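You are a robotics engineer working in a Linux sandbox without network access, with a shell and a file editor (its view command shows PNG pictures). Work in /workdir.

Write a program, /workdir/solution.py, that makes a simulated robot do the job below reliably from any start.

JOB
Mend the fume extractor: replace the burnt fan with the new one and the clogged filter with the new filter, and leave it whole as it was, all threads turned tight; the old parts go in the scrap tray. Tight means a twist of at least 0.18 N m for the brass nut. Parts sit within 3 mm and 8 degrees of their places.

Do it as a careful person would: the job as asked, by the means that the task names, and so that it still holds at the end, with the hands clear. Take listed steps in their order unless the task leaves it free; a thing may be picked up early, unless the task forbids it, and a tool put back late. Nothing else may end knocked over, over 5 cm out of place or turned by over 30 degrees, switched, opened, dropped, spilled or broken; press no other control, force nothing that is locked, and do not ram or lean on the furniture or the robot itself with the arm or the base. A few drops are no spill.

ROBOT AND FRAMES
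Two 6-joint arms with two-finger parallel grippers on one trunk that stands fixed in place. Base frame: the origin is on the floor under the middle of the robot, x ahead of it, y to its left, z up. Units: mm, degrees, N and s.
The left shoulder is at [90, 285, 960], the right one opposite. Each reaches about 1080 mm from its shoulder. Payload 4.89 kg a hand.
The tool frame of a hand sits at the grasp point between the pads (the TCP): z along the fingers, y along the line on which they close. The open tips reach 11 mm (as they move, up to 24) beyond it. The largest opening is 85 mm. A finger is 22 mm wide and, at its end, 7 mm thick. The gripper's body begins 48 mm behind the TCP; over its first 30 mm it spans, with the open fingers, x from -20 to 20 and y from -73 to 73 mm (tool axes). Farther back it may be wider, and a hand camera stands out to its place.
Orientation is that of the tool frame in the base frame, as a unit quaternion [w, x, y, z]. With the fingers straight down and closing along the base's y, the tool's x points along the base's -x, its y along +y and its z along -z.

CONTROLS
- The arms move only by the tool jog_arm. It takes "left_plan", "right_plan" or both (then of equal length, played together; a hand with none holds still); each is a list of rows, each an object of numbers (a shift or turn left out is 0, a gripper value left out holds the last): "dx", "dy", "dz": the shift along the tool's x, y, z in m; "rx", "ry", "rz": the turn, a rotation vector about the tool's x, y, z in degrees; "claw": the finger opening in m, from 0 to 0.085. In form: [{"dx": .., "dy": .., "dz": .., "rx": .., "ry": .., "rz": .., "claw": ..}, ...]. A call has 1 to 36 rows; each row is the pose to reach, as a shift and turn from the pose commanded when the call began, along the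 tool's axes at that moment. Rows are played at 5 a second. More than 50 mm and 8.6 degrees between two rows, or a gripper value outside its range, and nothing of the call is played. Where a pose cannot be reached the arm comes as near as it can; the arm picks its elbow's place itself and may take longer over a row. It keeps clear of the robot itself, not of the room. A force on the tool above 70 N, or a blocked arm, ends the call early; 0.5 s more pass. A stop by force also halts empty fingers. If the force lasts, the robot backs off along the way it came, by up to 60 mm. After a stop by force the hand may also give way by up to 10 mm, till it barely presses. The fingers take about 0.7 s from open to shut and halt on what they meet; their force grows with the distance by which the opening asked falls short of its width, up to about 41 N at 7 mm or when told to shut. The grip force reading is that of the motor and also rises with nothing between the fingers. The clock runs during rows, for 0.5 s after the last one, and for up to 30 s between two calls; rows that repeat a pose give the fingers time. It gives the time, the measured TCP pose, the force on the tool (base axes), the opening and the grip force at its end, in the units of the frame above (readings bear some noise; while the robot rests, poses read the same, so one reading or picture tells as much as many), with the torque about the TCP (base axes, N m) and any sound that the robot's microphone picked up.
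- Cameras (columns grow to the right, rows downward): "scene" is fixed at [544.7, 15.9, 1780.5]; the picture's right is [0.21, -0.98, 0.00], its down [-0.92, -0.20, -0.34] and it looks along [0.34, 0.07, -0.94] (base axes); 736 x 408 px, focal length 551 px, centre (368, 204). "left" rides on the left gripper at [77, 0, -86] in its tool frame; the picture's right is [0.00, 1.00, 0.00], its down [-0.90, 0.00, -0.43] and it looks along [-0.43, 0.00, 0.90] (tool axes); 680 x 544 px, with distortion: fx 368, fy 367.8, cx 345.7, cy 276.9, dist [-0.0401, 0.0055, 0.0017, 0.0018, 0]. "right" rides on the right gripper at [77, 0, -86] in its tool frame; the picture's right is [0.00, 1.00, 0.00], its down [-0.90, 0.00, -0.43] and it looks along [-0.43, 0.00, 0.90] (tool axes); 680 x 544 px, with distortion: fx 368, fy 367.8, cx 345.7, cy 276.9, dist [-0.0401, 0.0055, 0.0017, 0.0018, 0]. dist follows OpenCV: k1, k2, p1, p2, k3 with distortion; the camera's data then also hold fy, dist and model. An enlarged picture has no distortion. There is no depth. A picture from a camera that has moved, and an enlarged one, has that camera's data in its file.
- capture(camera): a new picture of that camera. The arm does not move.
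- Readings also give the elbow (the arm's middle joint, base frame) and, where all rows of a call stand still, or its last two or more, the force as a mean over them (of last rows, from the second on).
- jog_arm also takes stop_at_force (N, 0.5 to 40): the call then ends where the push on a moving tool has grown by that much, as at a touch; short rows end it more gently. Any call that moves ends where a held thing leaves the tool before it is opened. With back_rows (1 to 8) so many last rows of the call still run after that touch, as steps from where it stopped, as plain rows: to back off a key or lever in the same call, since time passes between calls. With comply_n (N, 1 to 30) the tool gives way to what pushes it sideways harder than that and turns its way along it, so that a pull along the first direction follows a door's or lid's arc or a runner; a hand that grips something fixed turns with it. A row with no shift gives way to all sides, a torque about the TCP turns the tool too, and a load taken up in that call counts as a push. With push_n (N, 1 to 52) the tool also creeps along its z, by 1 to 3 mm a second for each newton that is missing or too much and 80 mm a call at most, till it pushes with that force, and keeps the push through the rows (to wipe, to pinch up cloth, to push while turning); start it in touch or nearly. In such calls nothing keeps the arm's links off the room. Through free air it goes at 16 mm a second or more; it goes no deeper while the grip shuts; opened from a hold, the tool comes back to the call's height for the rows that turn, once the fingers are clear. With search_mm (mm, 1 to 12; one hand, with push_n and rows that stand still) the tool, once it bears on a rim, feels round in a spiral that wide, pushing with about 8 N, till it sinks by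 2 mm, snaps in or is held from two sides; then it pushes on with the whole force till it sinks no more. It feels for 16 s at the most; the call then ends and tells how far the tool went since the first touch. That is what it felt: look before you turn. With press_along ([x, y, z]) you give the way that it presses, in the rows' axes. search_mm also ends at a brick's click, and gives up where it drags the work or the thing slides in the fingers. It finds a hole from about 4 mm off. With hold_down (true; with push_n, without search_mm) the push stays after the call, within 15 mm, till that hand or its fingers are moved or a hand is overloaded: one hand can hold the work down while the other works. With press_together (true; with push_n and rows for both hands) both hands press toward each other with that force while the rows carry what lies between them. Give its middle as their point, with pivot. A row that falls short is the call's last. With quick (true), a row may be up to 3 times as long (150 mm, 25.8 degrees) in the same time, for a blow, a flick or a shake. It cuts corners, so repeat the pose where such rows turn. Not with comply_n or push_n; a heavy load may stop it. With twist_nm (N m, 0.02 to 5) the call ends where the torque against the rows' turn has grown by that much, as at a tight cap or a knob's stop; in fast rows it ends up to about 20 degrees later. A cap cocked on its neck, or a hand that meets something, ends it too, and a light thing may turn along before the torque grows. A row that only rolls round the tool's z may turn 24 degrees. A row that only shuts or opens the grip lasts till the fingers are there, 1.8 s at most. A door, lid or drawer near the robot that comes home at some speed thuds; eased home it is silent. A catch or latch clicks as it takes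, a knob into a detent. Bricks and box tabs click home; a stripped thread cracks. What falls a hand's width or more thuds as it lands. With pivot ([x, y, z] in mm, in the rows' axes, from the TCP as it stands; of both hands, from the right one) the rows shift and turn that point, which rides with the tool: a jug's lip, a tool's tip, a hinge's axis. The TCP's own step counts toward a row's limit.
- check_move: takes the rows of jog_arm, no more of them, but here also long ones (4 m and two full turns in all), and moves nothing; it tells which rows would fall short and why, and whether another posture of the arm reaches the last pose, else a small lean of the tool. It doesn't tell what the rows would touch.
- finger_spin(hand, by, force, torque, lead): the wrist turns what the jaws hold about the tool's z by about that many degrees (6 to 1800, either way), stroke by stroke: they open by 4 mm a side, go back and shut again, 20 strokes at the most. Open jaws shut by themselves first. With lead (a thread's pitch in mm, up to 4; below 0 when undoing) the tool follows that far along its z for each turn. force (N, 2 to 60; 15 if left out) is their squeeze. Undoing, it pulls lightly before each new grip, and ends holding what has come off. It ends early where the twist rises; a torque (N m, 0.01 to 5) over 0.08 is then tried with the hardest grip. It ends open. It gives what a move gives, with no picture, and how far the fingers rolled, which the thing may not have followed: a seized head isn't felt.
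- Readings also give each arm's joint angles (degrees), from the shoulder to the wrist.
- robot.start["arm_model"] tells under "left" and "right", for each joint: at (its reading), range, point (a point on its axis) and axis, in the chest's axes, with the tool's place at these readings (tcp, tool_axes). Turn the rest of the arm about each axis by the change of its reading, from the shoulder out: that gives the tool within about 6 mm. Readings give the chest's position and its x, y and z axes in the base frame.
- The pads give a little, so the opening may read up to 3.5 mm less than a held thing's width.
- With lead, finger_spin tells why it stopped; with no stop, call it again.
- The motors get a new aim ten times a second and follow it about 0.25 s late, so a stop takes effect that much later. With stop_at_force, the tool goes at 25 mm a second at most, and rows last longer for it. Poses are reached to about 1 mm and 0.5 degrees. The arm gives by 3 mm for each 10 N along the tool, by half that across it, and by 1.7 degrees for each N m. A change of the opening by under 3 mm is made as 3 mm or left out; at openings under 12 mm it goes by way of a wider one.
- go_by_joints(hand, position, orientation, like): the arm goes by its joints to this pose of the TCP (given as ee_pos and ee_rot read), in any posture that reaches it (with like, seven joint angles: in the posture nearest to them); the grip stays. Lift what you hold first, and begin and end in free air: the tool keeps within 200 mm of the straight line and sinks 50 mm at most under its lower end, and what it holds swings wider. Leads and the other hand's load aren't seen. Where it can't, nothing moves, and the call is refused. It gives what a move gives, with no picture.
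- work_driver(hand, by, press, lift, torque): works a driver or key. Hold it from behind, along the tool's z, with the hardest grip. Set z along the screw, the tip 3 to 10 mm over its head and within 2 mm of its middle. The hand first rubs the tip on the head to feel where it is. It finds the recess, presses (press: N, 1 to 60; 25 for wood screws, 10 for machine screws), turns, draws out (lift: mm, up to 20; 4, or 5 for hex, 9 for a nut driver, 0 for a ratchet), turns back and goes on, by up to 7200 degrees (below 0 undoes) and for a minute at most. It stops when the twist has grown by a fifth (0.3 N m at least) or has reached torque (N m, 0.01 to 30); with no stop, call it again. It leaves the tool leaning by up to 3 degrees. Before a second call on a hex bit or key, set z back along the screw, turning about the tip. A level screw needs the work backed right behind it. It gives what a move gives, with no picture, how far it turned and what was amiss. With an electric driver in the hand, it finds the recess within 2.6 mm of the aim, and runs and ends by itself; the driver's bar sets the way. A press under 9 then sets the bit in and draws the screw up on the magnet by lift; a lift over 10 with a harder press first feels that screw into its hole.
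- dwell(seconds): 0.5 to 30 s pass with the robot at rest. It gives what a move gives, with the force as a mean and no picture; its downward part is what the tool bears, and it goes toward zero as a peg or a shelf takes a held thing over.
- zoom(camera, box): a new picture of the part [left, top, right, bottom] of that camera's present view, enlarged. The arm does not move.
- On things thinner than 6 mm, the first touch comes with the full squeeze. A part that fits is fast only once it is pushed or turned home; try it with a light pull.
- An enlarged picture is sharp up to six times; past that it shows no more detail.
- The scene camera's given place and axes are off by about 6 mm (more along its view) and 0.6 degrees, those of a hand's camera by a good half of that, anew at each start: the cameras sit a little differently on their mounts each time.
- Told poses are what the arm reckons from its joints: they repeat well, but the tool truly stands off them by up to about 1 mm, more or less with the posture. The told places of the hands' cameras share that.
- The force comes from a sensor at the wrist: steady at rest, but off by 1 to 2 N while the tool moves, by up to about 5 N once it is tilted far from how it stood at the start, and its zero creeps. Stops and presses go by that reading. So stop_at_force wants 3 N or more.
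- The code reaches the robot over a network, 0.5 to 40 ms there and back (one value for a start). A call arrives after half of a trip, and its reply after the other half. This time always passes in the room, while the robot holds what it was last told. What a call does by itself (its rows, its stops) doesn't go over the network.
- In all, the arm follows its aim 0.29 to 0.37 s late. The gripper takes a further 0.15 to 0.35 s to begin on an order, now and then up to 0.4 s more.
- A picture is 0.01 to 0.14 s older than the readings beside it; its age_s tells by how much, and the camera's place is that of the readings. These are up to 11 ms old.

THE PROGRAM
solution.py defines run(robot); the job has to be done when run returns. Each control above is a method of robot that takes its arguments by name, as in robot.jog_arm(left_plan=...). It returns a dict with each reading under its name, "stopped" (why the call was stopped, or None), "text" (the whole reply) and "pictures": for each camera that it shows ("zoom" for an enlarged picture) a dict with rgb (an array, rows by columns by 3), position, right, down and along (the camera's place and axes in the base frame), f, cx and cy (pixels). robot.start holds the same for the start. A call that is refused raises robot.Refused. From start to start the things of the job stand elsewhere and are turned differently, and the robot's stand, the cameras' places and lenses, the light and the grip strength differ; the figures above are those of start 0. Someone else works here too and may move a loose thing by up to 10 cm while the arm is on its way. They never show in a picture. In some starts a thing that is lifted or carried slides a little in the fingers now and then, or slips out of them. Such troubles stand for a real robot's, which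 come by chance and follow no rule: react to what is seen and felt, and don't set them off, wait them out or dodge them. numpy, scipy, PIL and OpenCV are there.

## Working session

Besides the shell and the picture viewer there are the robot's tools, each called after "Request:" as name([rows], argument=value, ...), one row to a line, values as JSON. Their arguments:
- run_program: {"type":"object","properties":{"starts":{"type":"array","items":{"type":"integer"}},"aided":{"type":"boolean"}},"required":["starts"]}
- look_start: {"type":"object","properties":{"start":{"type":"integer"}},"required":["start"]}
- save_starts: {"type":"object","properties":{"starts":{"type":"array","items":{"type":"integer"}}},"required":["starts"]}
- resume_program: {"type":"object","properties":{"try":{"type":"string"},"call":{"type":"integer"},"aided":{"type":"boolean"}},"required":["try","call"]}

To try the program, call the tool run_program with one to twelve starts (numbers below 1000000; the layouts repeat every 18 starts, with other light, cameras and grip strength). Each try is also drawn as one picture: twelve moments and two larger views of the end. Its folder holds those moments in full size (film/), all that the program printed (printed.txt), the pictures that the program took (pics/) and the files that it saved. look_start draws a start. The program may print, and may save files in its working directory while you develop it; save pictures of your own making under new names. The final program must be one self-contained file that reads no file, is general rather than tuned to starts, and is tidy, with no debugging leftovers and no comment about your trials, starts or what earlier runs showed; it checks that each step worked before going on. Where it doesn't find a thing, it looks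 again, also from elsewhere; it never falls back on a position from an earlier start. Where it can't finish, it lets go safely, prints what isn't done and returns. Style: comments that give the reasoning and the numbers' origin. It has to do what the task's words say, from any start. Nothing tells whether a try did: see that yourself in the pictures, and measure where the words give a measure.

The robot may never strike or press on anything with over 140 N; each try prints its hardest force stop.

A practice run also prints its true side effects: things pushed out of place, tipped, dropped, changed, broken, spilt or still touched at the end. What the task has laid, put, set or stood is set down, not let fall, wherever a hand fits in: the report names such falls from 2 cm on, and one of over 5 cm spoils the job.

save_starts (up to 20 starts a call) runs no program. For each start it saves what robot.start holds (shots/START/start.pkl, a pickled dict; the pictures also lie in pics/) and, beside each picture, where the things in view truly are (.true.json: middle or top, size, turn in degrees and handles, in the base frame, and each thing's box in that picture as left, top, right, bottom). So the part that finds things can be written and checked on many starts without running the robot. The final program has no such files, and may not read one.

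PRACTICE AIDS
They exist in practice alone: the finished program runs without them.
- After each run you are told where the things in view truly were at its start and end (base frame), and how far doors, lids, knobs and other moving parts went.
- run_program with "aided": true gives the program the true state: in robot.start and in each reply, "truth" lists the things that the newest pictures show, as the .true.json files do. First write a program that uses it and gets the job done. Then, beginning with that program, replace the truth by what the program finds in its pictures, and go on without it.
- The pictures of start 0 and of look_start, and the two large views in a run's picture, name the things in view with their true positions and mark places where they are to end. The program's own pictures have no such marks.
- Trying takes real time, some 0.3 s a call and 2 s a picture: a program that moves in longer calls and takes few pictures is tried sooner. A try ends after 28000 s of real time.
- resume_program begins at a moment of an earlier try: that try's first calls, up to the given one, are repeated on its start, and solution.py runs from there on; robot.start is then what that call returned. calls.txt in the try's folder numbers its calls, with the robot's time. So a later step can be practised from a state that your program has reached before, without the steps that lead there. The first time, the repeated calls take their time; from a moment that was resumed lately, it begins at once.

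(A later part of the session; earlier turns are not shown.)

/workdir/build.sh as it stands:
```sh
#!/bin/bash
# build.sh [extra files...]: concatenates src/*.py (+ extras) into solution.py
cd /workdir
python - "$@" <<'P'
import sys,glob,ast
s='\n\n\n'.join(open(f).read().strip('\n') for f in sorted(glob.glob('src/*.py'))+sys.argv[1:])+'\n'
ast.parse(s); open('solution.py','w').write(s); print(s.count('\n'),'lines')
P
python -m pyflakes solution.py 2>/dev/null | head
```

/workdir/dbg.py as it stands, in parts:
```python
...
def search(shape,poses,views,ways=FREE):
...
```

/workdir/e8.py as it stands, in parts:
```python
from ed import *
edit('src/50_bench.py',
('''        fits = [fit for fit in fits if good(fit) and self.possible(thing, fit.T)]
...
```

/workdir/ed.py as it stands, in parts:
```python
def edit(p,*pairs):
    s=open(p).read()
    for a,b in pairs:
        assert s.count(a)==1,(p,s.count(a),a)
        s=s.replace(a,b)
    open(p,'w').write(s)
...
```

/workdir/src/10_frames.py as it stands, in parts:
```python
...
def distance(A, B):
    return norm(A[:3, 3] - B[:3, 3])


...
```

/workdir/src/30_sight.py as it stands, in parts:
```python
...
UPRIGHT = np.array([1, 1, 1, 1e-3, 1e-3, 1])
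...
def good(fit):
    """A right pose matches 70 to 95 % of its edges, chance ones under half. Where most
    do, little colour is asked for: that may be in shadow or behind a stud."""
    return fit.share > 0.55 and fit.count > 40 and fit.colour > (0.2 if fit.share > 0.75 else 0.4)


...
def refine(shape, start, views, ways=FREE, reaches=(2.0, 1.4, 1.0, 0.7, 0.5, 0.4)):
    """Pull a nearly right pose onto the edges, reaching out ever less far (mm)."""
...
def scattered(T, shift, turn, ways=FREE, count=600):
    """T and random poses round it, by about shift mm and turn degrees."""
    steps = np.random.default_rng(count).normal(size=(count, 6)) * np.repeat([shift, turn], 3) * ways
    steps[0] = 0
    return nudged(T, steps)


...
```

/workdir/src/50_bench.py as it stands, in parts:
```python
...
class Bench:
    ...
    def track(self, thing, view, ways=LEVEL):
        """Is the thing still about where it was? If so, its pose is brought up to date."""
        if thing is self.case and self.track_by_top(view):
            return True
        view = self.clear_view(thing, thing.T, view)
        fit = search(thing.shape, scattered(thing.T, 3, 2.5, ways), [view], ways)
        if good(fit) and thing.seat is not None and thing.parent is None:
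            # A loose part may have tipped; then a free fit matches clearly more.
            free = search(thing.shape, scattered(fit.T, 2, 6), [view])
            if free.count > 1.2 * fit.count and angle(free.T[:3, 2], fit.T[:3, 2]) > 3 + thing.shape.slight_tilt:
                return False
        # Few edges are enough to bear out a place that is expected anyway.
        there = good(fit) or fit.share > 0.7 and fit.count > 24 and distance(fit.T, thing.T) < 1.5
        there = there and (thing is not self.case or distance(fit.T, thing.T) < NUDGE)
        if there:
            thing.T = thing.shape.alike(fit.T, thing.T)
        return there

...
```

```bash
cd /workdir && cat src/30_sight.py
```

```text
# ----------------------------------------------------------------------------
# Seeing: a shape's edges are laid over pictures and moved till they match.
# ----------------------------------------------------------------------------

def pick_pixels(image, uv):
    """Bilinear samples of an image at pixel places of any array shape."""
    flat = np.nan_to_num(uv.reshape(-1, 2)).astype(np.float32)
    padded = np.pad(flat, ((0, 1024 - len(flat) % 1024), (0, 0))).reshape(-1, 1024, 2)
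    values = cv2.remap(image, padded, None, cv2.INTER_LINEAR, borderMode=cv2.BORDER_REPLICATE)
    return values.reshape((-1,) + image.shape[2:])[:len(flat)].reshape(uv.shape[:-1] + image.shape[2:])


def camera_pose(picture):
    T = np.eye(4)
    axes = np.array([picture[k] for k in ("right", "down", "along")]).T
    T[:3, :3], T[:3, 3] = Rotation.from_matrix(axes).as_matrix(), picture["position"]
    return T


class View:
    """One picture. Its camera stands at carrier @ mount; hidden marks what fingers cover."""

    def __init__(self, picture, carrier, mount):
        self.carrier, self.mount = carrier, mount
        self.image = picture["rgb"].astype(np.float32)
        self.focal = np.array([picture["f"], picture.get("fy", picture["f"])])
        self.centre = np.array([picture["cx"], picture["cy"]])
        self.lens = np.array(picture.get("dist", np.zeros(5)), float)
        self.size = np.array(self.image.shape[1::-1])
        self.hidden = np.zeros(self.image.shape[:2], np.float32)
        self.cache = {}

    @property
    def T(self):
        return self.carrier @ self.mount

    def from_tool(self):
        """This view in the frame of the tool that carries the camera."""
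        view = copy.copy(self)
        view.carrier = np.eye(4)
        return view

    def mounted(self, mount):
        view = copy.copy(self)
        view.mount = mount
        return view

    def pixels(self, local):
        """Pixel places of points in the camera's frame (OpenCV's lens model)."""
        xy = np.clip(local[..., :2] / np.maximum(local[..., 2:], 1.0), -1.6, 1.6)
        x, y, r2 = xy[..., 0], xy[..., 1], (xy ** 2).sum(-1)
        k1, k2, p1, p2, k3 = self.lens
        radial = 1 + r2 * (k1 + r2 * (k2 + r2 * k3))
        bent = np.stack([x * radial + 2 * p1 * x * y + p2 * (r2 + 2 * x * x),
                         y * radial + 2 * p2 * x * y + p1 * (r2 + 2 * y * y)], -1)
        return bent * self.focal + self.centre

    def project(self, points):
        return self.pixels(apply(inv(self.T), points))

    def rays(self, uv):
        """Directions of sight through pixels; the slight distortion is left out."""
        return np.column_stack([(uv - self.centre) / self.focal, np.ones(len(uv))]) @ self.T[:3, :3].T

    def shows(self, uv):
        inside = ((uv > 3) & (uv < self.size - 4)).all(-1)
        return inside & (pick_pixels(self.hidden, uv) < 0.5)

    def scale_at(self, point):
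        """Pixels to the mm at a point."""
        return self.focal[0] / max(apply(inv(self.T), point)[2], 30.0)

    def covering(self, solids):
        """This view with convex solids (each a list of corners) marked as hiding."""
        view = copy.copy(self)
        view.hidden = self.hidden.copy()
        for corners in solids:
            hull = cv2.convexHull(np.round(self.project(corners)).astype(np.int32))
            cv2.fillConvexPoly(view.hidden, hull, 1.0)
        return view

    def past(self, shape, T, others):
        """This view with those of the other (shape, pose) masked that stand before a shape at T."""
        solids = []
        for other, place in others:
            corners, eye = apply(inv(place) @ T, shape.corners), apply(inv(place), self.T[:3, 3])
            # The other's face that parts the two; from the shape's side of it, it hides nothing.
            gaps = np.concatenate([corners.min(0) - other.half, -corners.max(0) - other.half])
            if np.concatenate([eye - other.half, -eye - other.half])[gaps.argmax()] < 0:
                solids.append(apply(place, other.corners))
        return self.covering([s for s in solids if apply(inv(self.T), s)[:, 2].min() > 20])

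    def smooth(self):
        if "smooth" not in self.cache:
            self.cache["smooth"] = cv2.GaussianBlur(self.image, (0, 0), 0.8)
        return self.cache["smooth"]

    def colour(self, name):
        """Where the picture has a colour of COLOURS, as a map of 0 to 1."""
        if "hsv" not in self.cache:
            hsv = cv2.cvtColor(self.smooth() / 255, cv2.COLOR_RGB2HSV)
            # The mat makes up most of what is grey, so it gives the measure of brightness.
            grey = hsv[(hsv[..., 1] < 0.3) & (self.hidden < 0.5), 2]
            hsv[..., 2] /= max(np.percentile(grey, 40), 0.05) if len(grey) else 0.3
            self.cache["hsv"] = hsv
        if name not in self.cache:
            h, s, v = np.moveaxis(self.cache["hsv"], -1, 0)
            (h0, h1), (s0, s1), (v0, v1) = COLOURS[name]
            mask = ((h - h0) % 360 <= h1 - h0) & (s0 <= s) & (s <= s1) & (v0 <= v) & (v <= v1)
            self.cache[name] = mask.astype(np.float32)
        return self.cache[name]

    def edge_field(self, spread):
        """Thin edges as doubled-angle direction vectors, smeared over spread pixels.

        A point on an edge reads about 1 along the edge's normal and -1 across it,
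        so clutter of all directions cancels."""
        spread = round(max(spread, 0.8), 1)
        if "edges" not in self.cache:
            image = cv2.GaussianBlur(self.image, (0, 0), 1.1)
            light = image.mean(-1, keepdims=True) + DARK
            gx, gy = (cv2.Sobel(image, cv2.CV_32F, *d, scale=1 / 8) / light for d in ((1, 0), (0, 1)))
            field = np.dstack([(gx * gx - gy * gy).mean(-1), 2 * (gx * gy).mean(-1)])
            strength = np.sqrt(norm(field, axis=-1))
            thin = cv2.Canny((gx * 2000).astype(np.int16), (gy * 2000).astype(np.int16), 20, 30, L2gradient=True)
            weight = (thin > 0) * np.clip(strength / 0.035, 0, 1)
            self.cache["edges"] = (unit(field) * weight[..., None]).astype(np.float32)
        if self.cache.get("spread") != spread:
            smeared = cv2.GaussianBlur(self.cache["edges"], (0, 0), spread)
            self.cache.update(spread=spread, field=smeared * (2.5 * spread))
        return self.cache["field"]


# Ranges of hue, saturation and brightness (the mat's is 1), wide enough for any colour cast.
COLOURS = {
    "teal": ((160, 203), (0.3, 1), (0.25, 9)),
    "blue": ((203, 232), (0.45, 1), (0.25, 9)),
    "yellow": ((34, 62), (0.52, 1), (0.4, 9)),
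    "red": ((-15, 12), (0.45, 1), (0.4, 9)),
    "tan": ((22, 55), (0.15, 0.55), (0.5, 9)),
    "brown": ((-5, 36), (0.25, 1), (0, 1.1)),
    "white": ((0, 360), (0, 0.24), (1.2, 99)),
    "grey": ((0, 360), (0, 0.36), (0.5, 1.6)),
    "black": ((0, 360), (0, 0.6), (0, 0.7)),
}
DARK = 25.0     # added to the brightness in contrasts, so that grain in the dark counts little
Match = collections.namedtuple("Match", "view points normals targets found strength")


def match_edges(shape, T, view, within):
    """For each edge point in view, the best edge within so many mm along its normal."""
    eye = apply(inv(T), view.T[:3, 3])
    points = shape.outline_points(eye)
    uv = view.project(apply(T, points))
    keep = shape.seen_from(eye) & view.shows(uv)
    points, uv = points[keep], uv[keep]
    if not keep.any():
        return Match(view, points, uv, uv, np.zeros(0, bool), np.zeros(0))
    along = unit(view.project(apply(T, points + 0.1 * shape.along[keep])) - uv)
    normals = along[:, ::-1] * (1, -1)
    span = max(2.0, within * view.scale_at(T[:3, 3]))
    steps = np.arange(-np.ceil(span) - 1, np.ceil(span) + 1.1, 0.5)
    line = uv[:, None] + steps[:, None] * normals[:, None]
    profile = np.mean([pick_pixels(view.smooth(), line + s * along[:, None]) for s in (-1, 0, 1)], 0)
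    slope = norm(profile[:, 2:] - profile[:, :-2], axis=-1) / np.sqrt(3)
    contrast = (slope / (profile[:, 1:-1].mean(-1) + DARK))[:, 1:-1]
    before, here, after, offsets = slope[:, :-2], slope[:, 1:-1], slope[:, 2:], steps[2:-2]
    peak = (here >= before) & (here > after) & (contrast > 0.012)
    strength = peak * np.sqrt(np.minimum(contrast / 0.15, 1))
    best = np.arange(len(uv)), (strength * np.exp(-(offsets / span) ** 2)).argmax(1)
    bend = np.minimum(before[best] - 2 * here[best] + after[best], -1e-6)
    offset = offsets[best[1]] + 0.25 * np.clip((before[best] - after[best]) / bend, -1, 1)
    return Match(view, points, normals, uv + offset[:, None] * normals, peak[best], strength[best])


def misses(matches, T, mount=None):
    """How far each matched edge point is off its edge in the picture, in mm."""
    off = []
    for m in matches:
        camera = m.view.T if mount is None else m.view.carrier @ mount
        uv = m.view.pixels(apply(inv(camera) @ T, m.points))
        off.append(((uv - m.targets) * m.normals).sum(-1) / m.view.scale_at(T[:3, 3]))
    return np.concatenate(off)


def robust_step(residuals, x, leeway, found, tolerance):
    """Gauss-Newton with Tukey's weights; leeway is how far each unknown may stray from 0.

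    Neighbouring edge points err alike, so each counts as if good to 1 mm only."""
    prior = 1 / np.square(leeway)
    for _ in range(3):
        r = residuals(x)
        J = np.stack([(residuals(x + 0.01 * e) - r) / 0.01 for e in np.eye(len(x))], 1)
        weight = found * np.maximum(1 - (r / tolerance) ** 2, 0) ** 2
        x = x - np.linalg.solve(J.T @ (weight[:, None] * J) + np.diag(prior), J.T @ (weight * r) + prior * x)
    return x


def nudged(T, x):
    """T shifted by x[:3] and turned about its own middle by x[3:], in the base's axes.
    Takes stacks of either as well."""
    x = np.asarray(x, float)
    out = np.array(np.broadcast_to(T, np.broadcast_shapes(T.shape, x.shape[:-1] + (4, 4))))
    out[..., :3, :3] = Rotation.from_rotvec(x[..., 3:6], degrees=True).as_matrix() @ T[..., :3, :3]
    out[..., :3, 3] += x[..., :3]
    return out


# Which ways a pose is open: shifts along x, y, z and turns about them.
FREE = np.ones(6)
UPRIGHT = np.array([1, 1, 1, 1e-3, 1e-3, 1])
LEVEL = np.array([1, 1, 1e-3, 1e-3, 1e-3, 1])
# share and count: of the edge points in view that match; strength: the share, weighted by contrast.
Fit = collections.namedtuple("Fit", "T share count colour strength")
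NO_FIT = Fit(None, 0.0, 0, 0.0, 0.0)


def good(fit):
    """A right pose matches 70 to 95 % of its edges, chance ones under half. Where most
    do, little colour is asked for: that may be in shadow or behind a stud."""
    return fit.share > 0.55 and fit.count > 40 and fit.colour > (0.2 if fit.share > 0.75 else 0.4)


def merit(fit):
    return fit.count * fit.strength * (0.3 + fit.colour)


def refine(shape, start, views, ways=FREE, reaches=(2.0, 1.4, 1.0, 0.7, 0.5, 0.4)):
    """Pull a nearly right pose onto the edges, reaching out ever less far (mm)."""
    x = np.zeros(6)
    pixel = max(1 / view.scale_at(start[:3, 3]) for view in views)
    for reach in np.maximum(reaches, 1.3 * shape.tolerance):
        matches = [match_edges(shape, nudged(start, x), view, reach) for view in views]
        found = np.concatenate([m.found for m in matches])
        if found.sum() < 20:
            return NO_FIT
        x = robust_step(lambda x: misses(matches, nudged(start, x)), x, 5 * ways, found, max(reach, 1.2 * pixel))
    T = nudged(start, x)
    close = found & (np.abs(misses(matches, T)) < max(shape.tolerance, 0.6 * pixel))
    colour = max(colour_scores(shape, T[None], view)[0] for view in views)
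    strength = (close * np.concatenate([m.strength for m in matches])).mean()
    return Fit(T, close.mean(), int(close.sum()), colour, strength)


def in_camera(view, poses, *vectors):
    """Eyes in the frames of a stack of poses, and (points, directions...) in the camera's frame."""
    local = (inv(view.T) @ poses).astype(np.float32)
    turned = [v.astype(np.float32) @ local[:, :3, :3].transpose(0, 2, 1) for v in vectors]
    turned[0] += local[:, None, :3, 3]
    return (-local[:, None, :3, 3] @ local[:, :3, :3], *turned)


def colour_scores(shape, poses, view):
    """For each pose, the share of the shape's spots that have their colour."""
    eyes, points = in_camera(view, poses, shape.skin)
    uv = view.pixels(points)
    facing = np.maximum((unit(eyes - shape.skin) * shape.skin_face).sum(-1), 0)
    weight = facing * view.shows(uv)
    right = sum((shape.skin_colour == name) * pick_pixels(view.colour(name), uv) for name in set(shape.skin_colour))
    return (right * weight).sum(1) / np.maximum(weight.sum(1), 0.4 * facing.sum(1) + 1e-6)


def edge_scores(shape, poses, view, spread, stride):
    """For each pose, how well every stride-th edge point lies on an edge, within spread pixels."""
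    some = slice(None, None, stride)
    eyes, points, along, outward = in_camera(view, poses, shape.points[some], shape.along[some],
                                             (shape.face_a + shape.face_b)[some])
    uv = view.pixels(points + grazing(points, along, outward) * shape.rounding[some, None].astype(np.float32))
    dx, dy = np.moveaxis(unit(along[..., :2] * points[..., 2:] - points[..., :2] * along[..., 2:]), -1, 0)
    field = pick_pixels(view.edge_field(spread), uv)
    response = np.clip(field[..., 0] * (dy * dy - dx * dx) - field[..., 1] * 2 * dx * dy, -0.2, 1)
    facing = shape.seen_from(eyes, some)
    seen = facing & view.shows(uv)
    return (response * seen).sum(1) / np.maximum(seen.sum(1), 0.6 * facing.sum(1) + 1)


def search(shape, poses, views, ways=FREE):
    """The best fit that grows out of a stack of rough poses.

    The best of them are shaken at random, ever less, on ever sharper edges.
    The first is the expected pose, where there is one. It wins unless another is clearly
    better, so a pose does not drift along edges that leave it open."""
    rng = np.random.default_rng(len(poses))
    first, middle = poses[0], np.median(poses[:, :3, 3], axis=0)
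    ways = ways * np.repeat([1, 70 / shape.reach], 3)

    def scores(poses, blur, stride):
        return sum(edge_scores(shape, poses, view, blur * view.scale_at(middle), stride)
                   + 0.5 * colour_scores(shape, poses, view) for view in views)

    coarse = min(3.5, shape.reach / 9)
    for blur, keep, stride in ((coarse, 120, 5), (0.7 * coarse, 50, 3), (0.45 * coarse, 20, 3), (0.25 * coarse, 8, 2)):
        score = scores(poses, blur, stride)
        best = np.argsort(-score)[:keep]
        poses, score = poses[best], score[best]
        for _ in range(8):
            tries = 240 // len(poses)
            steps = rng.normal(size=(tries * len(poses), 6)) * (rng.random((tries * len(poses), 6)) < 0.5)
            new = nudged(np.tile(poses, (tries, 1, 1)), steps * ways * blur)
            # Depth shows least, so it gets larger steps of its own, along the line of sight.
            sight = unit(new[:, :3, 3] - views[0].T[:3, 3])
            new[:, :3, 3] += sight * rng.normal(size=(len(new), 1)) * 1.5 * blur * ways[2]
            gain = scores(new, blur, stride).reshape(tries, -1)
            pick, each = gain.argmax(0), np.arange(len(poses))
            better = gain[pick, each] > score
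            poses[better] = new.reshape(tries, -1, 4, 4)[pick, each][better]
            score = np.maximum(score, gain[pick, each])
    fits = [refine(shape, T, views, np.minimum(ways, 1)) for T in [first, *poses[np.argsort(-score)[:4]]]]
    best = max(fits, key=merit)
    as_good = fits[0].strength > 0.92 * best.strength and fits[0].count > 0.5 * best.count
    return fits[0] if as_good and fits[0].colour > best.colour - 0.4 else best


def scattered(T, shift, turn, ways=FREE, count=600):
    """T and random poses round it, by about shift mm and turn degrees."""
    steps = np.random.default_rng(count).normal(size=(count, 6)) * np.repeat([shift, turn], 3) * ways
    steps[0] = 0
    return nudged(T, steps)


def colour_seeds(shape, view, rests, middle, radius, count=6000):
    """Rough poses that put a spot of the shape on a pixel of its colour, near middle.

    rests is a stack of poses that gives the heights and attitudes to choose from."""
    rng = np.random.default_rng(count)
    poses = nudged(rests[rng.integers(len(rests), size=count)], np.outer(rng.uniform(0, 360, count), np.eye(6)[5]))
    upward = poses[:, 2, :3] @ shape.skin_face.T + rng.random((count, len(shape.skin)))
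    spot = upward.argmax(1)
    eye, found = view.T[:3, 3], []
    for name in set(shape.skin_colour):
        rows, columns = np.nonzero(cv2.erode(view.colour(name), np.ones((2, 2))) > view.hidden)
        rays = view.rays(np.stack([columns, rows], 1)[rng.permutation(len(rows))[:20000]])
        level = eye + rays * ((middle[2] - eye[2]) / np.minimum(rays[:, 2:], -0.05))
        rays = rays[norm(level - middle, axis=1) < radius + shape.reach]
        mine = shape.skin_colour[spot] == name
        if len(rays) and mine.any():
            rays, T = rays[rng.integers(len(rays), size=mine.sum())], poses[mine]
            lever = (T[:, :3, :3] @ shape.skin[spot[mine], :, None])[..., 0]
            T[:, :3, 3] = eye + rays * ((T[:, 2, 3] + lever[:, 2] - eye[2]) / rays[:, 2])[:, None] - lever
            found.append(T)
    return np.concatenate(found) if found else np.zeros((0, 4, 4))


def solve_mount(mount, parts, sightings):
    """Where a hand's camera truly sits, from one thing seen out of several attitudes.

    parts lists the thing's (shape, pose in it), sightings each picture's (views of these
    parts, pose as seen in it). Only the true mount makes them agree. Returns it with the
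    thing's pose and the share of edges that then match."""
    start = levelled(sightings[0][1])
    x, leeway = np.zeros(12), np.concatenate([[5, 5, 5, 0.5, 0.5, 0.5], 20 * UPRIGHT])
    matches = [[match_edges(shape, T @ place, views[k], 0.5) for views, T in sightings]
               for k, (shape, place) in enumerate(parts)]

    def residuals(x):
        return np.concatenate([misses(each, nudged(start, x[6:]) @ place, nudged(mount, x[:6]))
                               for each, (_, place) in zip(matches, parts)])

    for tolerance in (40, 4, 1.5, 1.0, 0.7, 0.5):
        if tolerance < 1.5:
            camera, T = nudged(mount, x[:6]), nudged(start, x[6:])
            matches = [[match_edges(shape, T @ place, m.view.mounted(camera), tolerance) for m in each]
                       for each, (shape, place) in zip(matches, parts)]
        found = np.concatenate([m.found for each in matches for m in each])
        x = robust_step(residuals, x, leeway, found, tolerance)
    return nudged(mount, x[:6]), levelled(nudged(start, x[6:])), (found & (np.abs(residuals(x)) < 0.35)).mean()
```

```bash
cd /workdir && cat src/60_plan.py src/40_arm.py
```

```text
# ----------------------------------------------------------------------------
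# Planning: which hand takes a thing how, and where it puts it.
# Costs are rough: a degree of lean counts 0.5, a stop on the mat 30.
# ----------------------------------------------------------------------------

class Goal(collections.namedtuple("Goal", "parent local cost")):
    """A place for a thing, in the frame of the case, of the tray or (None) of the base."""

    @property
    def T(self):
        return self.local if self.parent is None else self.parent.T @ self.local


Plan = collections.namedtuple("Plan", "cost arm grasp opening")     # grasp: the tool in the thing's frame
Push = collections.namedtuple("Push", "cost arm start shift")
LEANS = [0] + [side * lean for lean in (5, 10, 17, 25, 35, 45, 55) for side in (-1, 1)]
TIP_GAP = 2.2       # mm between the finger tips and what the thing lies on


def way_out(tool):
    """The direction nearest to upward in which open fingers slide off what they straddle."""
    return unit(Z - tool[2, 1] * tool[:3, 1])


class Planner:
    def __init__(self, bench):
        self.bench = bench
        self.mishaps = []       # (arm, tool pose) of those in the present step

    def rise_to_clear(self, thing, T):
        """How far a thing at T must rise to be free of the studs, or the fan of its pins."""
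        top = PIN_TOP if thing in (self.bench.old_fan, self.bench.new_fan) else STUD_TOP
        return top + thing.shape.half[2] - (inv(self.bench.case.T) @ T)[2, 3]

    def grasps(self, thing):
        """Ways to take a thing across its width, as (cost, tool pose), as deep as can be:
        a part that slides a little in the fingers is then still held."""
        shape, T = thing.shape, thing.T
        width = shape.size[1]
        if shape.round and 10 < tilt_of(T) < 170:
            T = T @ pose(turn=np.degrees(np.arctan2(T[2, 1], T[2, 0])) * Z)
        pads = np.vstack([box_corners(*box) for box in finger_boxes(width)[::3]])
        axis = np.abs(T[2, :3]).argmax()
        face = T[:3, axis] * np.sign(T[2, axis])
        planes = [(face, face @ T[:3, 3] - min(shape.half[axis], 13)), (Z, self.bench.floor)]
        slides = (0, -15, 15, -30, 30, -44, 44) if shape.two_faced else (0, -3.5, 3.5, -7, 7)
        for turn, lean, slide in itertools.product(shape.turns, LEANS, slides):
            close = (T @ turn)[:3, 1]
            if abs(close[2]) > 0.6:
                continue
            tool, down = np.eye(4), unit(close[2] * close - Z)
            tool[:3, :3] = np.array([np.cross(close, down), close, down]).T
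            tool = shifted(tool @ pose(turn=lean * Y) @ pose(slide * X - tip_of(width) * Z), T[:3, 3])
            depth = min((apply(tool, pads) @ normal - level - TIP_GAP).min() / max(-tool[:3, 2] @ normal, 0.1)
                        for normal, level in planes)
            x, _, z = apply(inv(tool) @ T @ turn, shape.flank).T
            for less in (0, 4, 8):
                bite = np.minimum(11 - np.abs(x), tip_of(width) + depth - less - z).max()     # from the pads' edges
                if bite > 3:
                    yield 0.3 * abs(slide) + 2 * less + 3 * max(6 - bite, 0), tool @ pose((depth - less) * Z)

    def reach_cost(self, arm, tool, rise):
        """Cost of a tool pose, and of rising from it, for the arm; a little lean may make up reach."""
        lean = angle(tool[:3, 2], -Z)
        if lean > 58:
            return np.inf
        stretch, roll = arm.posture(shifted(tool, rise * Z))
        if not 330 < stretch < FULL_STRETCH + 2 or abs(roll) > ROLL_LIMIT - 8:
            return np.inf
        camera_low = max(-tool[2, 0] - 0.5, 0)      # leaning over 30 degrees to its side
        return (0.5 * lean + 60 * camera_low + 0.1 * max(stretch - 780, 0) + 0.6 * max(stretch - 805, 0)
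                + 0.1 * max(abs(roll) - 130, 0) + self.mishap_cost(arm, tool))

    def mishap_cost(self, arm, tool):
        """An attitude in which things keep going wrong is shunned ever more."""
        wrong = sum(other is arm and norm(T[:3, :3] - tool[:3, :3]) < 0.7 for other, T in self.mishaps)
        return 4 * wrong * (wrong - 1)

    def room_cost(self, arm, thing, T, tool, opening):
        """Cost of the open hand's nearness to things, at a thing at T and on the way to it."""
        if self.bench.elbow_room(arm, [tool]) < 12:
            return np.inf
        points = apply(tool, hand_points(opening))
        own = min(thing.shape.gaps(apply(inv(T), points)))
        gaps = self.bench.gaps(np.vstack([points + back * way_out(tool) for back in (0, 20, 40)]), thing)
        # Once it is held, the pads may as well touch the mat 3 mm before it does.
        ground = self.bench.floor - 3 * (thing.parent in self.bench.arms)
        if min(gaps.min(), own, points[:, 2].min() - ground) < 0.8:
            return np.inf
        # The fingers must not shut on anything else, such as the tray's wall.
        if opening and self.bench.gaps(apply(tool, hand_points(round(thing.shape.size[1]))), thing).min() < 0:
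            return np.inf
        # Beside the mat stand things of unknown shape.
        height, beside = points[:, 2] - self.bench.floor, -self.bench.inside_mat(points)
        beside -= np.select([height < 45, height < 95], [0, 45], np.inf)
        return 2 * np.maximum(6 - gaps, 0).sum() + 0.4 * max(beside.max(), 0)

    def best_goal(self, arm, thing, grasp, goals, limit=np.inf):
        """The cheapest goal for a thing so held, as (cost, goal, opening to let go with)."""
        width, options, best = round(thing.shape.size[1]), [], (limit, None, None)
        for goal in goals:
            rise = self.rise_to_clear(thing, goal.T) + 4 if goal.parent is self.bench.case else 20
            turn = norm((goal.T - thing.T)[:3, :3])
            options.append((goal.cost + turn + self.reach_cost(arm, goal.T @ grasp, rise), goal))
        for cost, goal in sorted(options, key=lambda option: option[0]):
            for opening, extra in ((width + 10, 0), (width + 5, 3)):
                if cost + extra < best[0]:
                    total = cost + extra + self.room_cost(arm, thing, goal.T, goal.T @ grasp, opening)
                    best = min(best, (total, goal, opening), key=lambda option: option[0])
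        return best

    def best_grasp(self, thing, goals):
        bench, width, options = self.bench, round(thing.shape.size[1]), []
        rise = self.rise_to_clear(thing, thing.T) + 4 if thing.parent is bench.case else 20
        for (cost, tool), arm in itertools.product(self.grasps(thing), bench.arms):
            cost += self.reach_cost(arm, tool, rise) + 4 * (arm is not bench.active)
            options.append((cost + 0.5 * norm(tool[:3, :3] - arm.aim[:3, :3]), arm, tool))
        best, least = Plan(np.inf, None, None, None), min((goal.cost for goal in goals), default=np.inf)
        for cost, arm, tool in sorted(options, key=lambda option: option[0]):
            if cost + least >= best.cost:
                break
            extra, opening = min((more + self.room_cost(arm, thing, thing.T, tool, width + gap), width + gap)
                                 for gap, more in ((12, 0), (5, 6)))
            grasp = inv(thing.T) @ tool
            if cost + extra + least < best.cost:
                rest, goal, _ = self.best_goal(arm, thing, grasp, goals, best.cost - cost - extra)
                if goal:
                    best = Plan(cost + extra + rest, arm, grasp, opening)
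        return best

    def best_push(self, thing):
        """How shut fingers can shove a thing 60 mm into the open, in line with its middle."""
        bench, shape, T = self.bench, thing.shape, thing.T
        body = shape.points[np.argsort(shape.points[:, 0])]
        body, middle, fingers = apply(T, body), T[:3, 3], hand_points(0)[hand_points(0)[:, 2] > -20]
        now, best = bench.gaps(body, thing).min(), Push(np.inf, None, None, None)
        # What stands on edge is pushed over, best onto its underside. Else a low push is best, as it does not tip.
        on_edge = 70 < tilt_of(T) < 110
        top = body[:, 2].max() - 6
        heights = [top] if on_edge else np.linspace(shape.underside(T) + 3, top, 4)
        for heading in range(0, 360, 15):
            way = apply(pose(turn=heading * Z), X)
            rubbing = min(now, 1) - 1 - min(bench.gaps(body + far * way, thing).min() for far in range(10, 61, 10))
            room = sum(min(bench.gaps(third + 60 * way, thing).min(), 20) for third in np.array_split(body, 3))
            gain = (room - 10 * max(rubbing, 0) - max(35 - bench.inside_mat(body + 60 * way).min(), 0)
                    + on_edge * (300 * abs(way @ T[:3, 2]) - 50 * (not shape.two_faced) * way @ T[:3, 2]))
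            for z, yaw in itertools.product(heights, range(0, 360, 90)):
                # The fingers' sides are upright; their backs slope and would press it down.
                cost = 1.5 * max(z - middle[2], 0) + 10 * (yaw % 180 > 0) - gain
                tool = pointing_down(np.append(middle[:2], z + tip_of(0)), heading + yaw)
                arm = min(bench.arms, key=lambda arm: max(arm.posture(tool).stretch, 780) + self.mishap_cost(arm, tool))
                tool = arm.eased(tool, spare=15)
                cost += self.reach_cost(arm, tool, 20)
                if cost < best.cost:
                    back = next(far for far in itertools.count(9, 3)
                                if min(shape.gaps(apply(inv(T) @ shifted(tool, -far * way), fingers))) > 5)
                    # Fingers that rise a little as they go cannot jam it against the mat.
                    start, shift = shifted(tool, -back * way), 65 * way + 3 * Z
                    cost += max(self.room_cost(arm, thing, shifted(T, s * shift), shifted(start, s * shift), 0)
                                for s in (0, 0.5, 1))
                    if cost < best.cost:
                        best = Push(cost, arm, start, shift)
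        return best

    # --- Goals ---

    def seats(self, thing):
        """Its place on the case. Parts that were on it go back the way round they were."""
        turns = thing.shape.turns[:1] if thing in (self.bench.duct, self.bench.grille) else thing.shape.turns
        return [Goal(self.bench.case, thing.seat @ turn, 0) for turn in turns]

    def tray_places(self, thing):
        """Lengthwise in either end of the tray, so that both old parts lie flat side by side."""
        tray, half = self.bench.tray, thing.shape.half
        goals = []
        for end, margin, turn in itertools.product((-1, 1), (8, 14, 22, 32, 44), thing.shape.turns):
            goal = Goal(tray, pose((end * (100 - half[0] - margin), 0, half[2] - 8)) @ turn, 0.3 * margin)
            if thing.fell:      # it is given a new place
                goal = goal._replace(cost=goal.cost + 0.4 * max(60 - distance(goal.T, thing.T), 0))
            if self.bench.gaps(apply(shifted(goal.T, 6 * Z), box_points(-half, half, 8)), thing).min() > 4:
                goals.append(goal)
        return goals

    def mat_places(self, thing, cost=0.0):
        """Free places on the mat, near by, with room for fingers and in reach of both hands."""
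        bench, shape = self.bench, thing.shape
        # What has gone missing may yet be where it was last seen.
        others = [t for t in bench.things if t is not thing]
        steps = np.arange(-405, 406, 15.0)
        spots = apply(bench.case.T, np.stack(np.meshgrid(steps, steps, [-10]), -1).reshape(-1, 3))
        spots = spots[bench.inside_mat(spots) > shape.half[1]]
        goals = []
        for yaw in (0, 90)[:1 + shape.two_faced]:
            turn = pose(turn=(yaw_of(bench.case.T) + yaw) * Z)
            half = shape.half * (1, 1, 0)
            outline = spots[:, None] + apply(turn, box_points(-half, half, 12))
            edge = bench.inside_mat(outline).min(1)
            gap = np.min([box_distance(apply(inv(t.T), outline), -t.shape.half, t.shape.half).min(1)
                          for t in others], axis=0)
            far = np.array([np.maximum(norm(spots[:, :2] - arm.base[:2], axis=1) - 870, 0) for arm in bench.arms])
            way = norm(spots - thing.T[:3, 3], axis=1)
            room = 40 if tilt_of(thing.T) < 135 else 90     # the leaning hand that turns it over needs more
            costs = 0.03 * way + 0.3 * np.maximum(room - gap, 0) + 0.3 * np.maximum(room - 5 - edge, 0)
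            if shape.round and thing.T[2, 3] > bench.floor + 60:
                # A nut leaves over the case's near end: if it slips, it rolls along the mat, not off the table.
                costs += 0.1 * np.abs(apply(inv(bench.case.T), spots)[:, 1]) + 0.04 * way
            else:
                costs += 0.1 * far.max(0)
            costs[(gap < 15) | (edge < 8)] = np.inf
            # The three best, and for each arm the best that it surely reaches.
            for beyond in (0, 0, 0, *far):
                k = (costs + 10 * beyond).argmin()
                if np.isfinite(costs[k]):
                    spot = at_height(shifted(turn, spots[k]), bench.floor)
                    goals += [Goal(None, spot @ T @ each, cost + costs[k] + extra)
                              for T, extra in self.attitudes(thing) for each in shape.turns]
                    costs[norm(spots - spots[k], axis=1) < 60] = np.inf
        return goals

    def attitudes(self, thing):
        """How a thing may be set on a spot, and the cost: upright, or on its side if it is upside
        down, since one grip turns it a quarter turn at most. There the pads may touch down 3 mm
        before it. If it fell where it is hard to turn, it is first moved as it lies."""
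        half = thing.shape.half
        if tilt_of(thing.T) < 135:
            return [(pose(half[2] * Z), 0)]
        sides = [(pose((half[1] + 3) * Z, yaw * Z) @ pose(turn=90 * X), 0) for yaw in range(0, 360, 90)]
        return sides + [(pose(half[2] * Z, 180 * X), 75)] * thing.fell
# ----------------------------------------------------------------------------
# An arm with its gripper and camera.
# ----------------------------------------------------------------------------

class Setback(Exception):
    """A step went wrong in a way that looking again and repeating it can mend."""


class GiveUp(Exception):
    """A step failed too often."""


def tip_of(opening):
    """How far the finger tips reach past the TCP. They swing on 57.5 mm links,
    from 11 mm when open to 24 mm when nearly shut."""
    return np.sqrt(57.5 ** 2 - (opening / 2 - 5.5) ** 2) - 33


def finger_boxes(opening):
    """Pad, finger back and knuckle of both fingers as (low, high) corners, tool frame."""
    tip, y = tip_of(opening), opening / 2
    one = [((-11, y, tip - 38), (11, y + 7.5, tip)),
           ((-8, y + 7, tip - 46), (8, y + 15, tip - 5)),
           ((-18, y + 4, -60), (18, y + 34, tip - 43))]
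    return one + [((a[0], -b[1], a[2]), (b[0], -a[1], b[2])) for a, b in one]


@functools.lru_cache(maxsize=None)
def hand_points(opening):
    """Points over the fingers, and over the gripper's body, the wrist and the camera."""
    rest = [((-20, -73, -100), (20, 73, -48)), ((-55, -40, -290), (45, 40, -83)), ((40, -18, -130), (100, 18, -80))]
    return np.vstack([box_points(*box, 6) for box in finger_boxes(opening)] + [box_points(*box, 16) for box in rest])


Posture = collections.namedtuple("Posture", "stretch roll")
FULL_STRETCH = 817.0    # upper arm and forearm in line, from the arm model
LINK_RADIUS = 60.0      # of the forearm's and the wrist's housings, at most
ROLL_LIMIT = 168.0      # the last joint ends at 175 degrees


class Arm:
    def __init__(self, robot, side):
        self.robot, self.side = robot, side
        self.shift = np.zeros(3)    # added to its readings so that both arms agree
        self.take(robot.start)
        self.aim = self.T       # jog rows count from the pose last commanded
        self.held = self.took_at = None
        model = robot.start["arm_model"][side]
        point, axis = np.array(model["point"]), np.array(model["axis"])
        self.base = robot.start["chest position"] + point[0]
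        self.offset = (point[6] - point[0]) @ axis[1]
        self.mount = inv(self.T) @ camera_pose(robot.start["pictures"][side])
        self.told_mount = self.mount

    def take(self, reply):
        """Keep this arm's readings from a reply."""
        w, x, y, z = reply[self.side + "_ee_rot"]
        turn = Rotation.from_quat([x, y, z, w]).as_rotvec(degrees=True)
        self.T = pose(reply[self.side + "_ee_pos"] + self.shift, turn)
        self.opening = reply[self.side + "_gripper_width"]
        self.reply, self.stop = reply, reply["stopped"] or ""

    def move_frame(self, by):
        self.shift, self.T, self.aim = self.shift + by, shifted(self.T, by), shifted(self.aim, by)

    def forearm_end(self, T):
        """Where the forearm ends at a tool pose, from the arm's base, and the normal of the arm's plane.

        By the arm model the wrist lies 242 mm behind the TCP, a fixed offset beside
        the arm's plane and 100 mm from the forearm's end."""
        wrist = T[:3, 3] - 242 * T[:3, 2] - self.base
        heading = np.arctan2(wrist[1], wrist[0]) - np.arcsin(self.offset / max(norm(wrist[:2]), 140))
        across = np.array([-np.sin(heading), np.cos(heading), 0])
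        return wrist - self.offset * across - 100 * unit(np.cross(T[:3, 2], across)), across

    def posture(self, T):
        """How far the arm is stretched and its last joint rolled at a tool pose."""
        end, across = self.forearm_end(T)
        return Posture(norm(end), np.degrees(np.arctan2(across @ T[:3, 0], across @ T[:3, 1])))

    def links(self, T):
        """Points along the forearm and the link after it. The elbow is up, about halfway."""
        end, across = self.forearm_end(T)
        elbow = end / 2 + unit(np.cross(end, across)) * np.sqrt(max(FULL_STRETCH ** 2 - end @ end, 0)) / 2
        steps = np.outer(np.linspace(0, 1, 10), elbow - end), np.outer((0.5, 1), self.offset * across)
        return self.base + end + np.vstack(steps)

    def reaches(self, T, spare=6.0):
        stretch, roll = self.posture(T)
        return 330 < stretch < FULL_STRETCH - spare and abs(roll) < ROLL_LIMIT

    def eased(self, T, spare=5.0):
        """T, leant outward just enough to come within reach; a degree gains 4.5 mm."""
        outward = unit((T[:3, 3] - self.base) * (1, 1, 0))
        for _ in range(40):
            if self.posture(T).stretch < FULL_STRETCH - spare:
                break
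            T = nudged(T, np.concatenate([np.zeros(3), 0.3 * np.cross(outward, Z)]))
        return T

    def between(self, A, B, step):
        """Poses on the straight way from A to B, rolling the way round that the wrist allows."""
        swings = [swing(-Z, T[:3, 2]) for T in (A, B)]
        yaws = [yaw_of(pose(turn=-s) @ T @ pose(turn=180 * Y)) for s, T in zip(swings, (A, B))]
        roll = self.posture(A).roll - self.posture(B).roll
        turn = roll + wrap(yaws[1] - yaws[0] - roll)
        # Rows may turn 8.6 degrees; the easing below makes the middle ones 1.3 times the mean.
        count = int(1.3 * max(distance(A, B) / step, (abs(turn) + norm(swings[1] - swings[0])) / 8)) + 1
        share = np.arange(1, count + 1) / count
        share -= 0.3 * np.sin(2 * np.pi * share) / (2 * np.pi)
        return [pose((1 - s) * A[:3, 3] + s * B[:3, 3], (1 - s) * swings[0] + s * swings[1])
                @ pointing_down((0, 0, 0), yaws[0] + s * turn) for s in share]

    def play(self, poses, opening=None, **options):
        """One jog through poses. Tells whether it ran to its end."""
        rows = []
        for T in poses:
            step = inv(self.aim) @ T
            values = np.concatenate([step[:3, 3] / 1000, turn_of(step)]).tolist()
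            rows.append(dict(zip(("dx", "dy", "dz", "rx", "ry", "rz"), values)))
            if opening is not None:
                rows[-1]["claw"] = min(opening, 85) / 1000
        self.take(self.robot.jog_arm(**{self.side + "_plan": rows}, **options))
        whole = not self.stop and "out of reach" not in self.reply["text"]
        self.aim = poses[-1] if whole and "push_n" not in options else self.T
        if self.held and ("left the tool" in self.stop or self.opening < self.held.shape.size[1] - 6):
            thing = self.let_go()
            thing.lost = thing.fell = True
            raise Setback(f"the {thing.name} slipped out of the fingers")
        return whole

    def hold(self, thing):
        self.held, self.took_at = thing, self.aim
        thing.rest_on(self)

    def let_go(self):
        thing, self.held = self.held, None
        thing.rest_on(None)
        return thing

    def go(self, *targets, step=40.0, opening=None, guard=None):
        """Move through targets; with guard (N), stop at a touch. Tells whether it arrived."""
        poses = [self.aim]
        for target in targets:
            poses += self.between(poses[-1], target, step)
        poses = poses[1:] + [poses[-1]] * 2
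        options = {"stop_at_force": guard} if guard else {}
        # Twenty rows turn less than half a turn, so their rotation vectors stay unique.
        for first in range(0, len(poses), 20):
            if not self.play(poses[first:first + 20], opening, **options):
                if not guard:
                    raise Setback(f"the {self.side} arm did not arrive: {self.stop or 'out of reach'}")
                return False
        return True

    def creep(self, target, up, heights):
        """Come down to target in steps, learning by how much the arm misses its aim.

        Each move lands with a steady bias and 0.25 mm of scatter, so each corrects a
        part. Returns the aim that gives target, or None after a touch."""
        aim = target
        for height in heights:
            if not self.go(shifted(aim, height * up), step=5, guard=5):
                return None
            miss = shifted(target, height * up)[:3, 3] - self.T[:3, 3]
            aim = shifted(aim, 0.55 * np.clip(miss, -1.5, 1.5))
        return aim

    def grip(self, opening):
        self.play([self.aim] * 2, opening)

    def spin(self, **options):
        """Turn what is between the fingers. Returns the reply's text."""
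        self.take(self.robot.finger_spin(hand=self.side, **options))
        self.aim = self.T
        return self.reply["text"]

    def look(self):
        """A picture from the hand, with the fingers masked."""
        picture = self.robot.capture(camera=self.side)["pictures"][self.side]
        # The camera's told axes have one more decimal than the tool's quaternion.
        tool = camera_pose(picture) @ inv(self.told_mount)
        tool[:3, 3] = self.T[:3, 3]
        fingers = [box_corners(np.subtract(low, 1.5), np.add(high, 1.5)) for low, high in finger_boxes(self.opening)]
        return View(picture, tool, self.mount).covering([apply(tool, corners) for corners in fingers])

    def viewpoint(self, point, turn, away):
        """The tool pose, turned like turn, that has point in the clear part of its picture:
        12 degrees off the camera's axis, away from the fingers, and 30 aside of a load."""
        seen = apply(self.mount, away * unit(np.array([0.58 if self.held else 0, -0.21, 1])))
        return shifted(turn, point - apply(turn, seen))
```

```bash
cd /workdir && cp -r src src_030 && python - <<'P'
from ed import *
edit('src/50_bench.py',
("""        fit = search(thing.shape, scattered(thing.T, 3, 2.5, ways), [view], ways)
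        if good(fit) and thing.seat is not None and thing.parent is None:
""","""        fit = search(thing.shape, scattered(thing.T, 3, 2.5, ways), [view], ways)
        if not good(fit) and fit.share > 0.45 and thing.shape.two_faced and distance(fit.T, thing.T) < 3:
            # From close by, a millimetre's error in a plate's height throws half of its edges off.
            fit = refine(thing.shape, fit.T, [view], UPRIGHT)
        if good(fit) and thing.seat is not None and thing.parent is None:
"""))
P
cat src/20_shapes.py | sed -n 1,215p; ./build.sh dbg.py
```

```text
# ----------------------------------------------------------------------------
# The things of the job, as lists of edges. Outer sizes are those of the parts;
# holes, windows and roundings were measured in enlarged pictures.
# ----------------------------------------------------------------------------

def grazing(sight, along, outward):
    """The direction from a rounded edge's axis to where a line of sight grazes it."""
    out = unit(np.cross(along, sight))
    return out * np.sign((out * outward).sum(-1, keepdims=True))


class Shape:
    """Points along a thing's edges, in a frame at its middle with x along its length.

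    Each has the edge's direction and the normals of the two faces that meet there.
    A mark (hole, window, label) lies in one face and shows when that face does; an
    outer edge shows as the outline, when just one of its faces does."""

    def __init__(self, size, colour, turns, two_faced=False, tolerance=0.3):
        self.size, self.half = np.array(size, float), np.array(size) / 2
        self.colour, self.two_faced = colour, two_faced
        self.tolerance = tolerance      # mm by which an edge in a picture may miss its place
        self.turns = [pose(turn=360 * k / turns * Z) for k in range(turns)]     # that leave it the same
        self.round = turns > 4
        self.solids = [(-self.half, self.half)]
        self.reach = norm(self.half)
        self.slight_tilt = np.degrees(2.4 / self.reach)     # lifts its far corner too little to be sure of
        self.corners = box_corners(-self.half, self.half)
        self.flank = box_points(-(self.half - 1) * (1, 0, 1), (self.half - 1) * (1, 0, 1), 2)   # where pads can bear
        self.rests = (0,) if two_faced else (0, 90, 180)    # tilts at which it can come to lie
        self.points, self.along, self.face_a, self.face_b, self.skin, self.skin_face = np.zeros((6, 0, 3))
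        self.rounding, self.skin_colour = np.zeros(0), np.zeros(0, str)

    def add(self, points, along, face_a, face_b=None, rounding=0.0):
        new = points, along, face_a, face_a if face_b is None else face_b
        for name, value in zip(("points", "along", "face_a", "face_b"), new):
            setattr(self, name, np.vstack([getattr(self, name), np.broadcast_to(value, points.shape)]))
        self.rounding = np.append(self.rounding, np.full(len(points), rounding))

    def line(self, a, b, *faces, step=3.0, rounding=0.0):
        count = max(2, int(norm(b - a) / step))
        share = (np.arange(count)[:, None] + 0.5) / count
        self.add(a + share * (b - a), unit(b - a), *faces, rounding=rounding)

    def circle(self, centre, diameter, face, count=16, outer=False, rounding=0.0):
        turn = 2 * np.pi * (np.arange(count)[:, None] + 0.5) / count
        out = np.cos(turn) * X + np.sin(turn) * Y
        self.add(centre + out * (diameter / 2 - rounding), np.cross(Z, out), face,
                 out if outer else None, rounding)

    def window(self, z, length, width, face, corner=1):
        for side in (-1, 1):
            for across, run in ((X * length, Y * (width - 2 * corner)), (Y * width, X * (length - 2 * corner))):
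                middle = side * across / 2 + z * Z
                self.line(middle - run / 2, middle + run / 2, face)

    def box(self, rounding, step=3.0):
        """The twelve rounded edges of the thing's bounding box."""
        inner = self.half - rounding
        for run, a, b in ((X, Y, Z), (Y, Z, X), (Z, X, Y)):
            for sa, sb in itertools.product((-1, 1), repeat=2):
                middle, end = (sa * a + sb * b) * inner, run * (inner - rounding)
                self.line(middle - end, middle + end, sa * a, sb * b, step=step, rounding=rounding)

    def paint(self, points, face, colour=None):
        """Spots where the thing's colour shows, or another."""
        points = np.array(points, float)
        self.skin = np.vstack([self.skin, points])
        self.skin_face = np.vstack([self.skin_face, np.broadcast_to(face, points.shape)])
        self.skin_colour = np.append(self.skin_colour, [colour or self.colour] * len(points))

    def paint_sides(self, colour=None):
        for side in (-1, 1):
            for face, run in ((X, Y), (Y, X)):
                self.paint([(side * face + s * run) * self.half for s in (-0.6, 0, 0.6)], side * face, colour)

    def paint_ring(self, z, radius, face, colour=None):
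        turn = np.radians(np.arange(0, 360, 30) + 10)[:, None]
        self.paint(radius * (np.cos(turn) * X + np.sin(turn) * Y) + z * Z, face, colour)

    def alike(self, T, other):
        """Of the poses that look like T, the one turned most like other."""
        flips = [np.eye(4), pose(turn=180 * X)][:1 + self.two_faced]
        return min((T @ flip @ turn for flip in flips for turn in self.turns),
                   key=lambda S: norm(S[:3, :3] - other[:3, :3]) + 2 * norm(S[:3, 2] - other[:3, 2]))

    def gaps(self, points):
        """The least distance of points (own frame) from each of its solids."""
        if self.round:
            points = np.outer(norm(points[:, :2], axis=1), X) + points * Z
        return [box_distance(points, *box).min() for box in self.solids]

    def underside(self, T):
        """The height of its lowest point at pose T."""
        return (apply(T, self.points)[:, 2] - self.rounding * norm(np.cross(self.along, T[2, :3]), axis=1)).min()

    def seen_from(self, eye, some=slice(None)):
        """Which edge points show from eye (own frame; or many eyes, n x 1 x 3)."""
        to_eye = eye - self.points[some]
        a, b = ((to_eye * face[some]).sum(-1) - self.rounding[some] for face in (self.face_a, self.face_b))
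        mark = (self.face_a == self.face_b).all(-1)[some]
        return np.where(mark, a > 0.25 * norm(to_eye, axis=-1), a * b < 0)

    def outline_points(self, eye):
        """The edge points, moved round their roundings to where the sight grazes them."""
        return self.points + grazing(self.points - eye, self.along, self.face_a + self.face_b) * self.rounding[:, None]


# The studs stand 45 mm to each side of the case's middle and end 91 mm over it;
# the two pins for the fan end 26 mm over it.
STUD_SPAN, STUD_TOP, PIN_TOP = 45.0, 91.0, 26.0


def plate_shape(thickness, colour, bore=None):
    """Duct, filters and grille: 112 x 56 mm with two holes and a bore or a window,
    alike from both sides."""
    shape = Shape((112, 56, thickness), colour, 2, two_faced=True)
    shape.box(2.0, step=4)
    shape.paint_sides()
    for side in (-1, 1):
        z = side * thickness / 2
        for end in (-1, 1):
            shape.circle(end * STUD_SPAN * X + z * Z, 7.2, side * Z)
            shape.paint([(end * x, y, z) for x in (37, 45, 53) for y in (-24, -18, 18, 24)], side * Z)
        shape.paint([(x, y, z) for x in (-24, -8, 8, 24) for y in (-25.5, 25.5)], side * Z)
        if bore:
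            shape.circle(z * Z, bore, side * Z, count=48)
        else:
            shape.window(z, 65.7, 45.7, side * Z)
    return shape


def fan_shape(blades, frame):
    """50 x 50 x 20 mm with four corner holes, open on top and shut below."""
    shape = Shape((50, 50, 20), blades, 4)
    shape.box(2.0)
    for side, x, y in itertools.product((-1, 1), repeat=3):
        shape.circle(np.array([20 * x, 20 * y, 10 * side]), 4.2, side * Z, count=12)
    shape.circle(10 * Z, 46, Z, count=40)
    shape.circle(9.2 * Z, 18.1, Z, count=24)
    shape.paint_ring(6, 15, Z)
    shape.paint_ring(-10, 15, -Z, frame)
    shape.paint_sides(frame)
    return shape


class NutShape(Shape):
    """A knurled head, 26 mm across and 10 mm high, on a hub 13.5 mm across."""

    def __init__(self):
        super().__init__((26, 26, 15), "yellow", 12, tolerance=0.4)
        self.circle(7.5 * Z, 6.4, Z, count=24)
        self.circle(-8.1 * Z, 6.4, -Z, count=24)
        self.circle(-7.6 * Z, 13.5, -Z, count=16, outer=True, rounding=0.5)
        self.circle(6.1 * Z, 26, Z, count=48, outer=True, rounding=1.4)
        self.circle(-1.0 * Z, 26, -Z, count=48, outer=True, rounding=1.4)
        # A barrel's outline is that of its axis, rounded by its radius.
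        for a, b, (low, high, radius) in itertools.product((X, -X), (Y, -Y), ((-1.0, 6.1, 13), (-7.6, -2.6, 6.7))):
            self.line(low * Z, high * Z, a, b, step=1.7, rounding=radius)
        self.paint_ring(7.5, 8, Z)
        self.paint_ring(-2.4, 10, -Z)
        for turn in self.turns:
            self.paint(apply(turn, [(13, 0, 2.5)]), turn[:3, 0])
        self.flank = np.outer(np.linspace(-1.0, 6.1, 8), Z)
        self.rests += (45,)     # on the rims of head and hub

    def seen_from(self, eye, some=slice(None)):
        """The head also hides the hub from above."""
        points = self.points[some]
        share = (-2.4 - points[:, 2]) / np.maximum(eye[..., 2] - points[:, 2], 1e-3)
        crossing = points + share[..., None] * (eye - points)
        hidden = (points[:, 2] < -2.4) & (np.hypot(norm(crossing[..., :2], axis=-1), self.rounding[some]) < 13)
        return super().seen_from(eye, some) & ~hidden


def top_shape(plate, nuts):
    """A plate on the studs with nuts, given as (shape, place), less the edges that they may cover."""
    shape = Shape(plate.size, plate.colour, 2)
    for part, offset in [(plate, 0 * X)] + nuts:
        keep = (np.hypot(np.abs(part.points[:, 0]) - STUD_SPAN, part.points[:, 1]) > 19) & (part.face_a[:, 2] >= 0)
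        keep = keep | (np.abs(part.points[:, 1]) > 22) if part is plate else part.face_a[:, 2] > 0
        shape.add(*(each[keep] for each in (part.points + offset, part.along, part.face_a, part.face_b, part.rounding)))
        top = part.skin_face[:, 2] > 0
        shape.paint(part.skin[top] + offset, Z, part.colour)
    return shape


def case_shape():
    """160 x 96 x 36 mm; white on grey looks 0.3 mm larger."""
    shape = Shape((160.3, 96.3, 36), "white", 2)
    shape.box(4.5)
    shape.paint([(x, y, 18) for x in (-70, 70) for y in (-38, -19, 0, 19, 38)], Z)
    shape.paint([(x, y, 18) for x in (-45, -15, 15, 45) for y in (-40, 40)], Z)
    shape.solids += [((x - 3, -3, 18), (x + 3, 3, STUD_TOP)) for x in (-STUD_SPAN, STUD_SPAN)]
    return shape


def tray_shape():
    """210 x 110 x 24 mm, with a floor of 4 mm. Its rim is a soft bead, 5.4 mm wide."""
    shape = Shape((210, 110, 24), "red", 2, tolerance=0.9)
    for side, (across, run) in itertools.product((-1, 1), ((X, Y), (Y, X))):
        out, end = side * across, run * (shape.half - 11)
        for inset, z, faces, rounding in ((1.35, 10.65, (Z, out), 1.35), (4.05, 10.65, (Z, -out), 1.35),
                                          (3.3, -9, (-Z, out), 3.0)):
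            middle = out * (shape.half - inset) + z * Z
            shape.line(middle - end, middle + end, *faces, rounding=rounding)
        shape.paint(out * (shape.half - 2.7) + 12 * Z + np.outer(np.linspace(-1, 1, 6), end), Z)
    shape.paint([(x, y, 12) for x in (-97, -60, -20, 20, 60, 97) for y in (-47, -16, 16, 47)], Z)
    shape.solids = [(-shape.half, (105, 55, -8))]
    for side in (-1, 1):
        shape.solids += [((102.5 * side - 2.5, -55, -12), (102.5 * side + 2.5, 55, 12)),
                         ((-105, 52.5 * side - 2.5, -12), (105, 52.5 * side + 2.5, 12))]
    return shape


2064 lines
```

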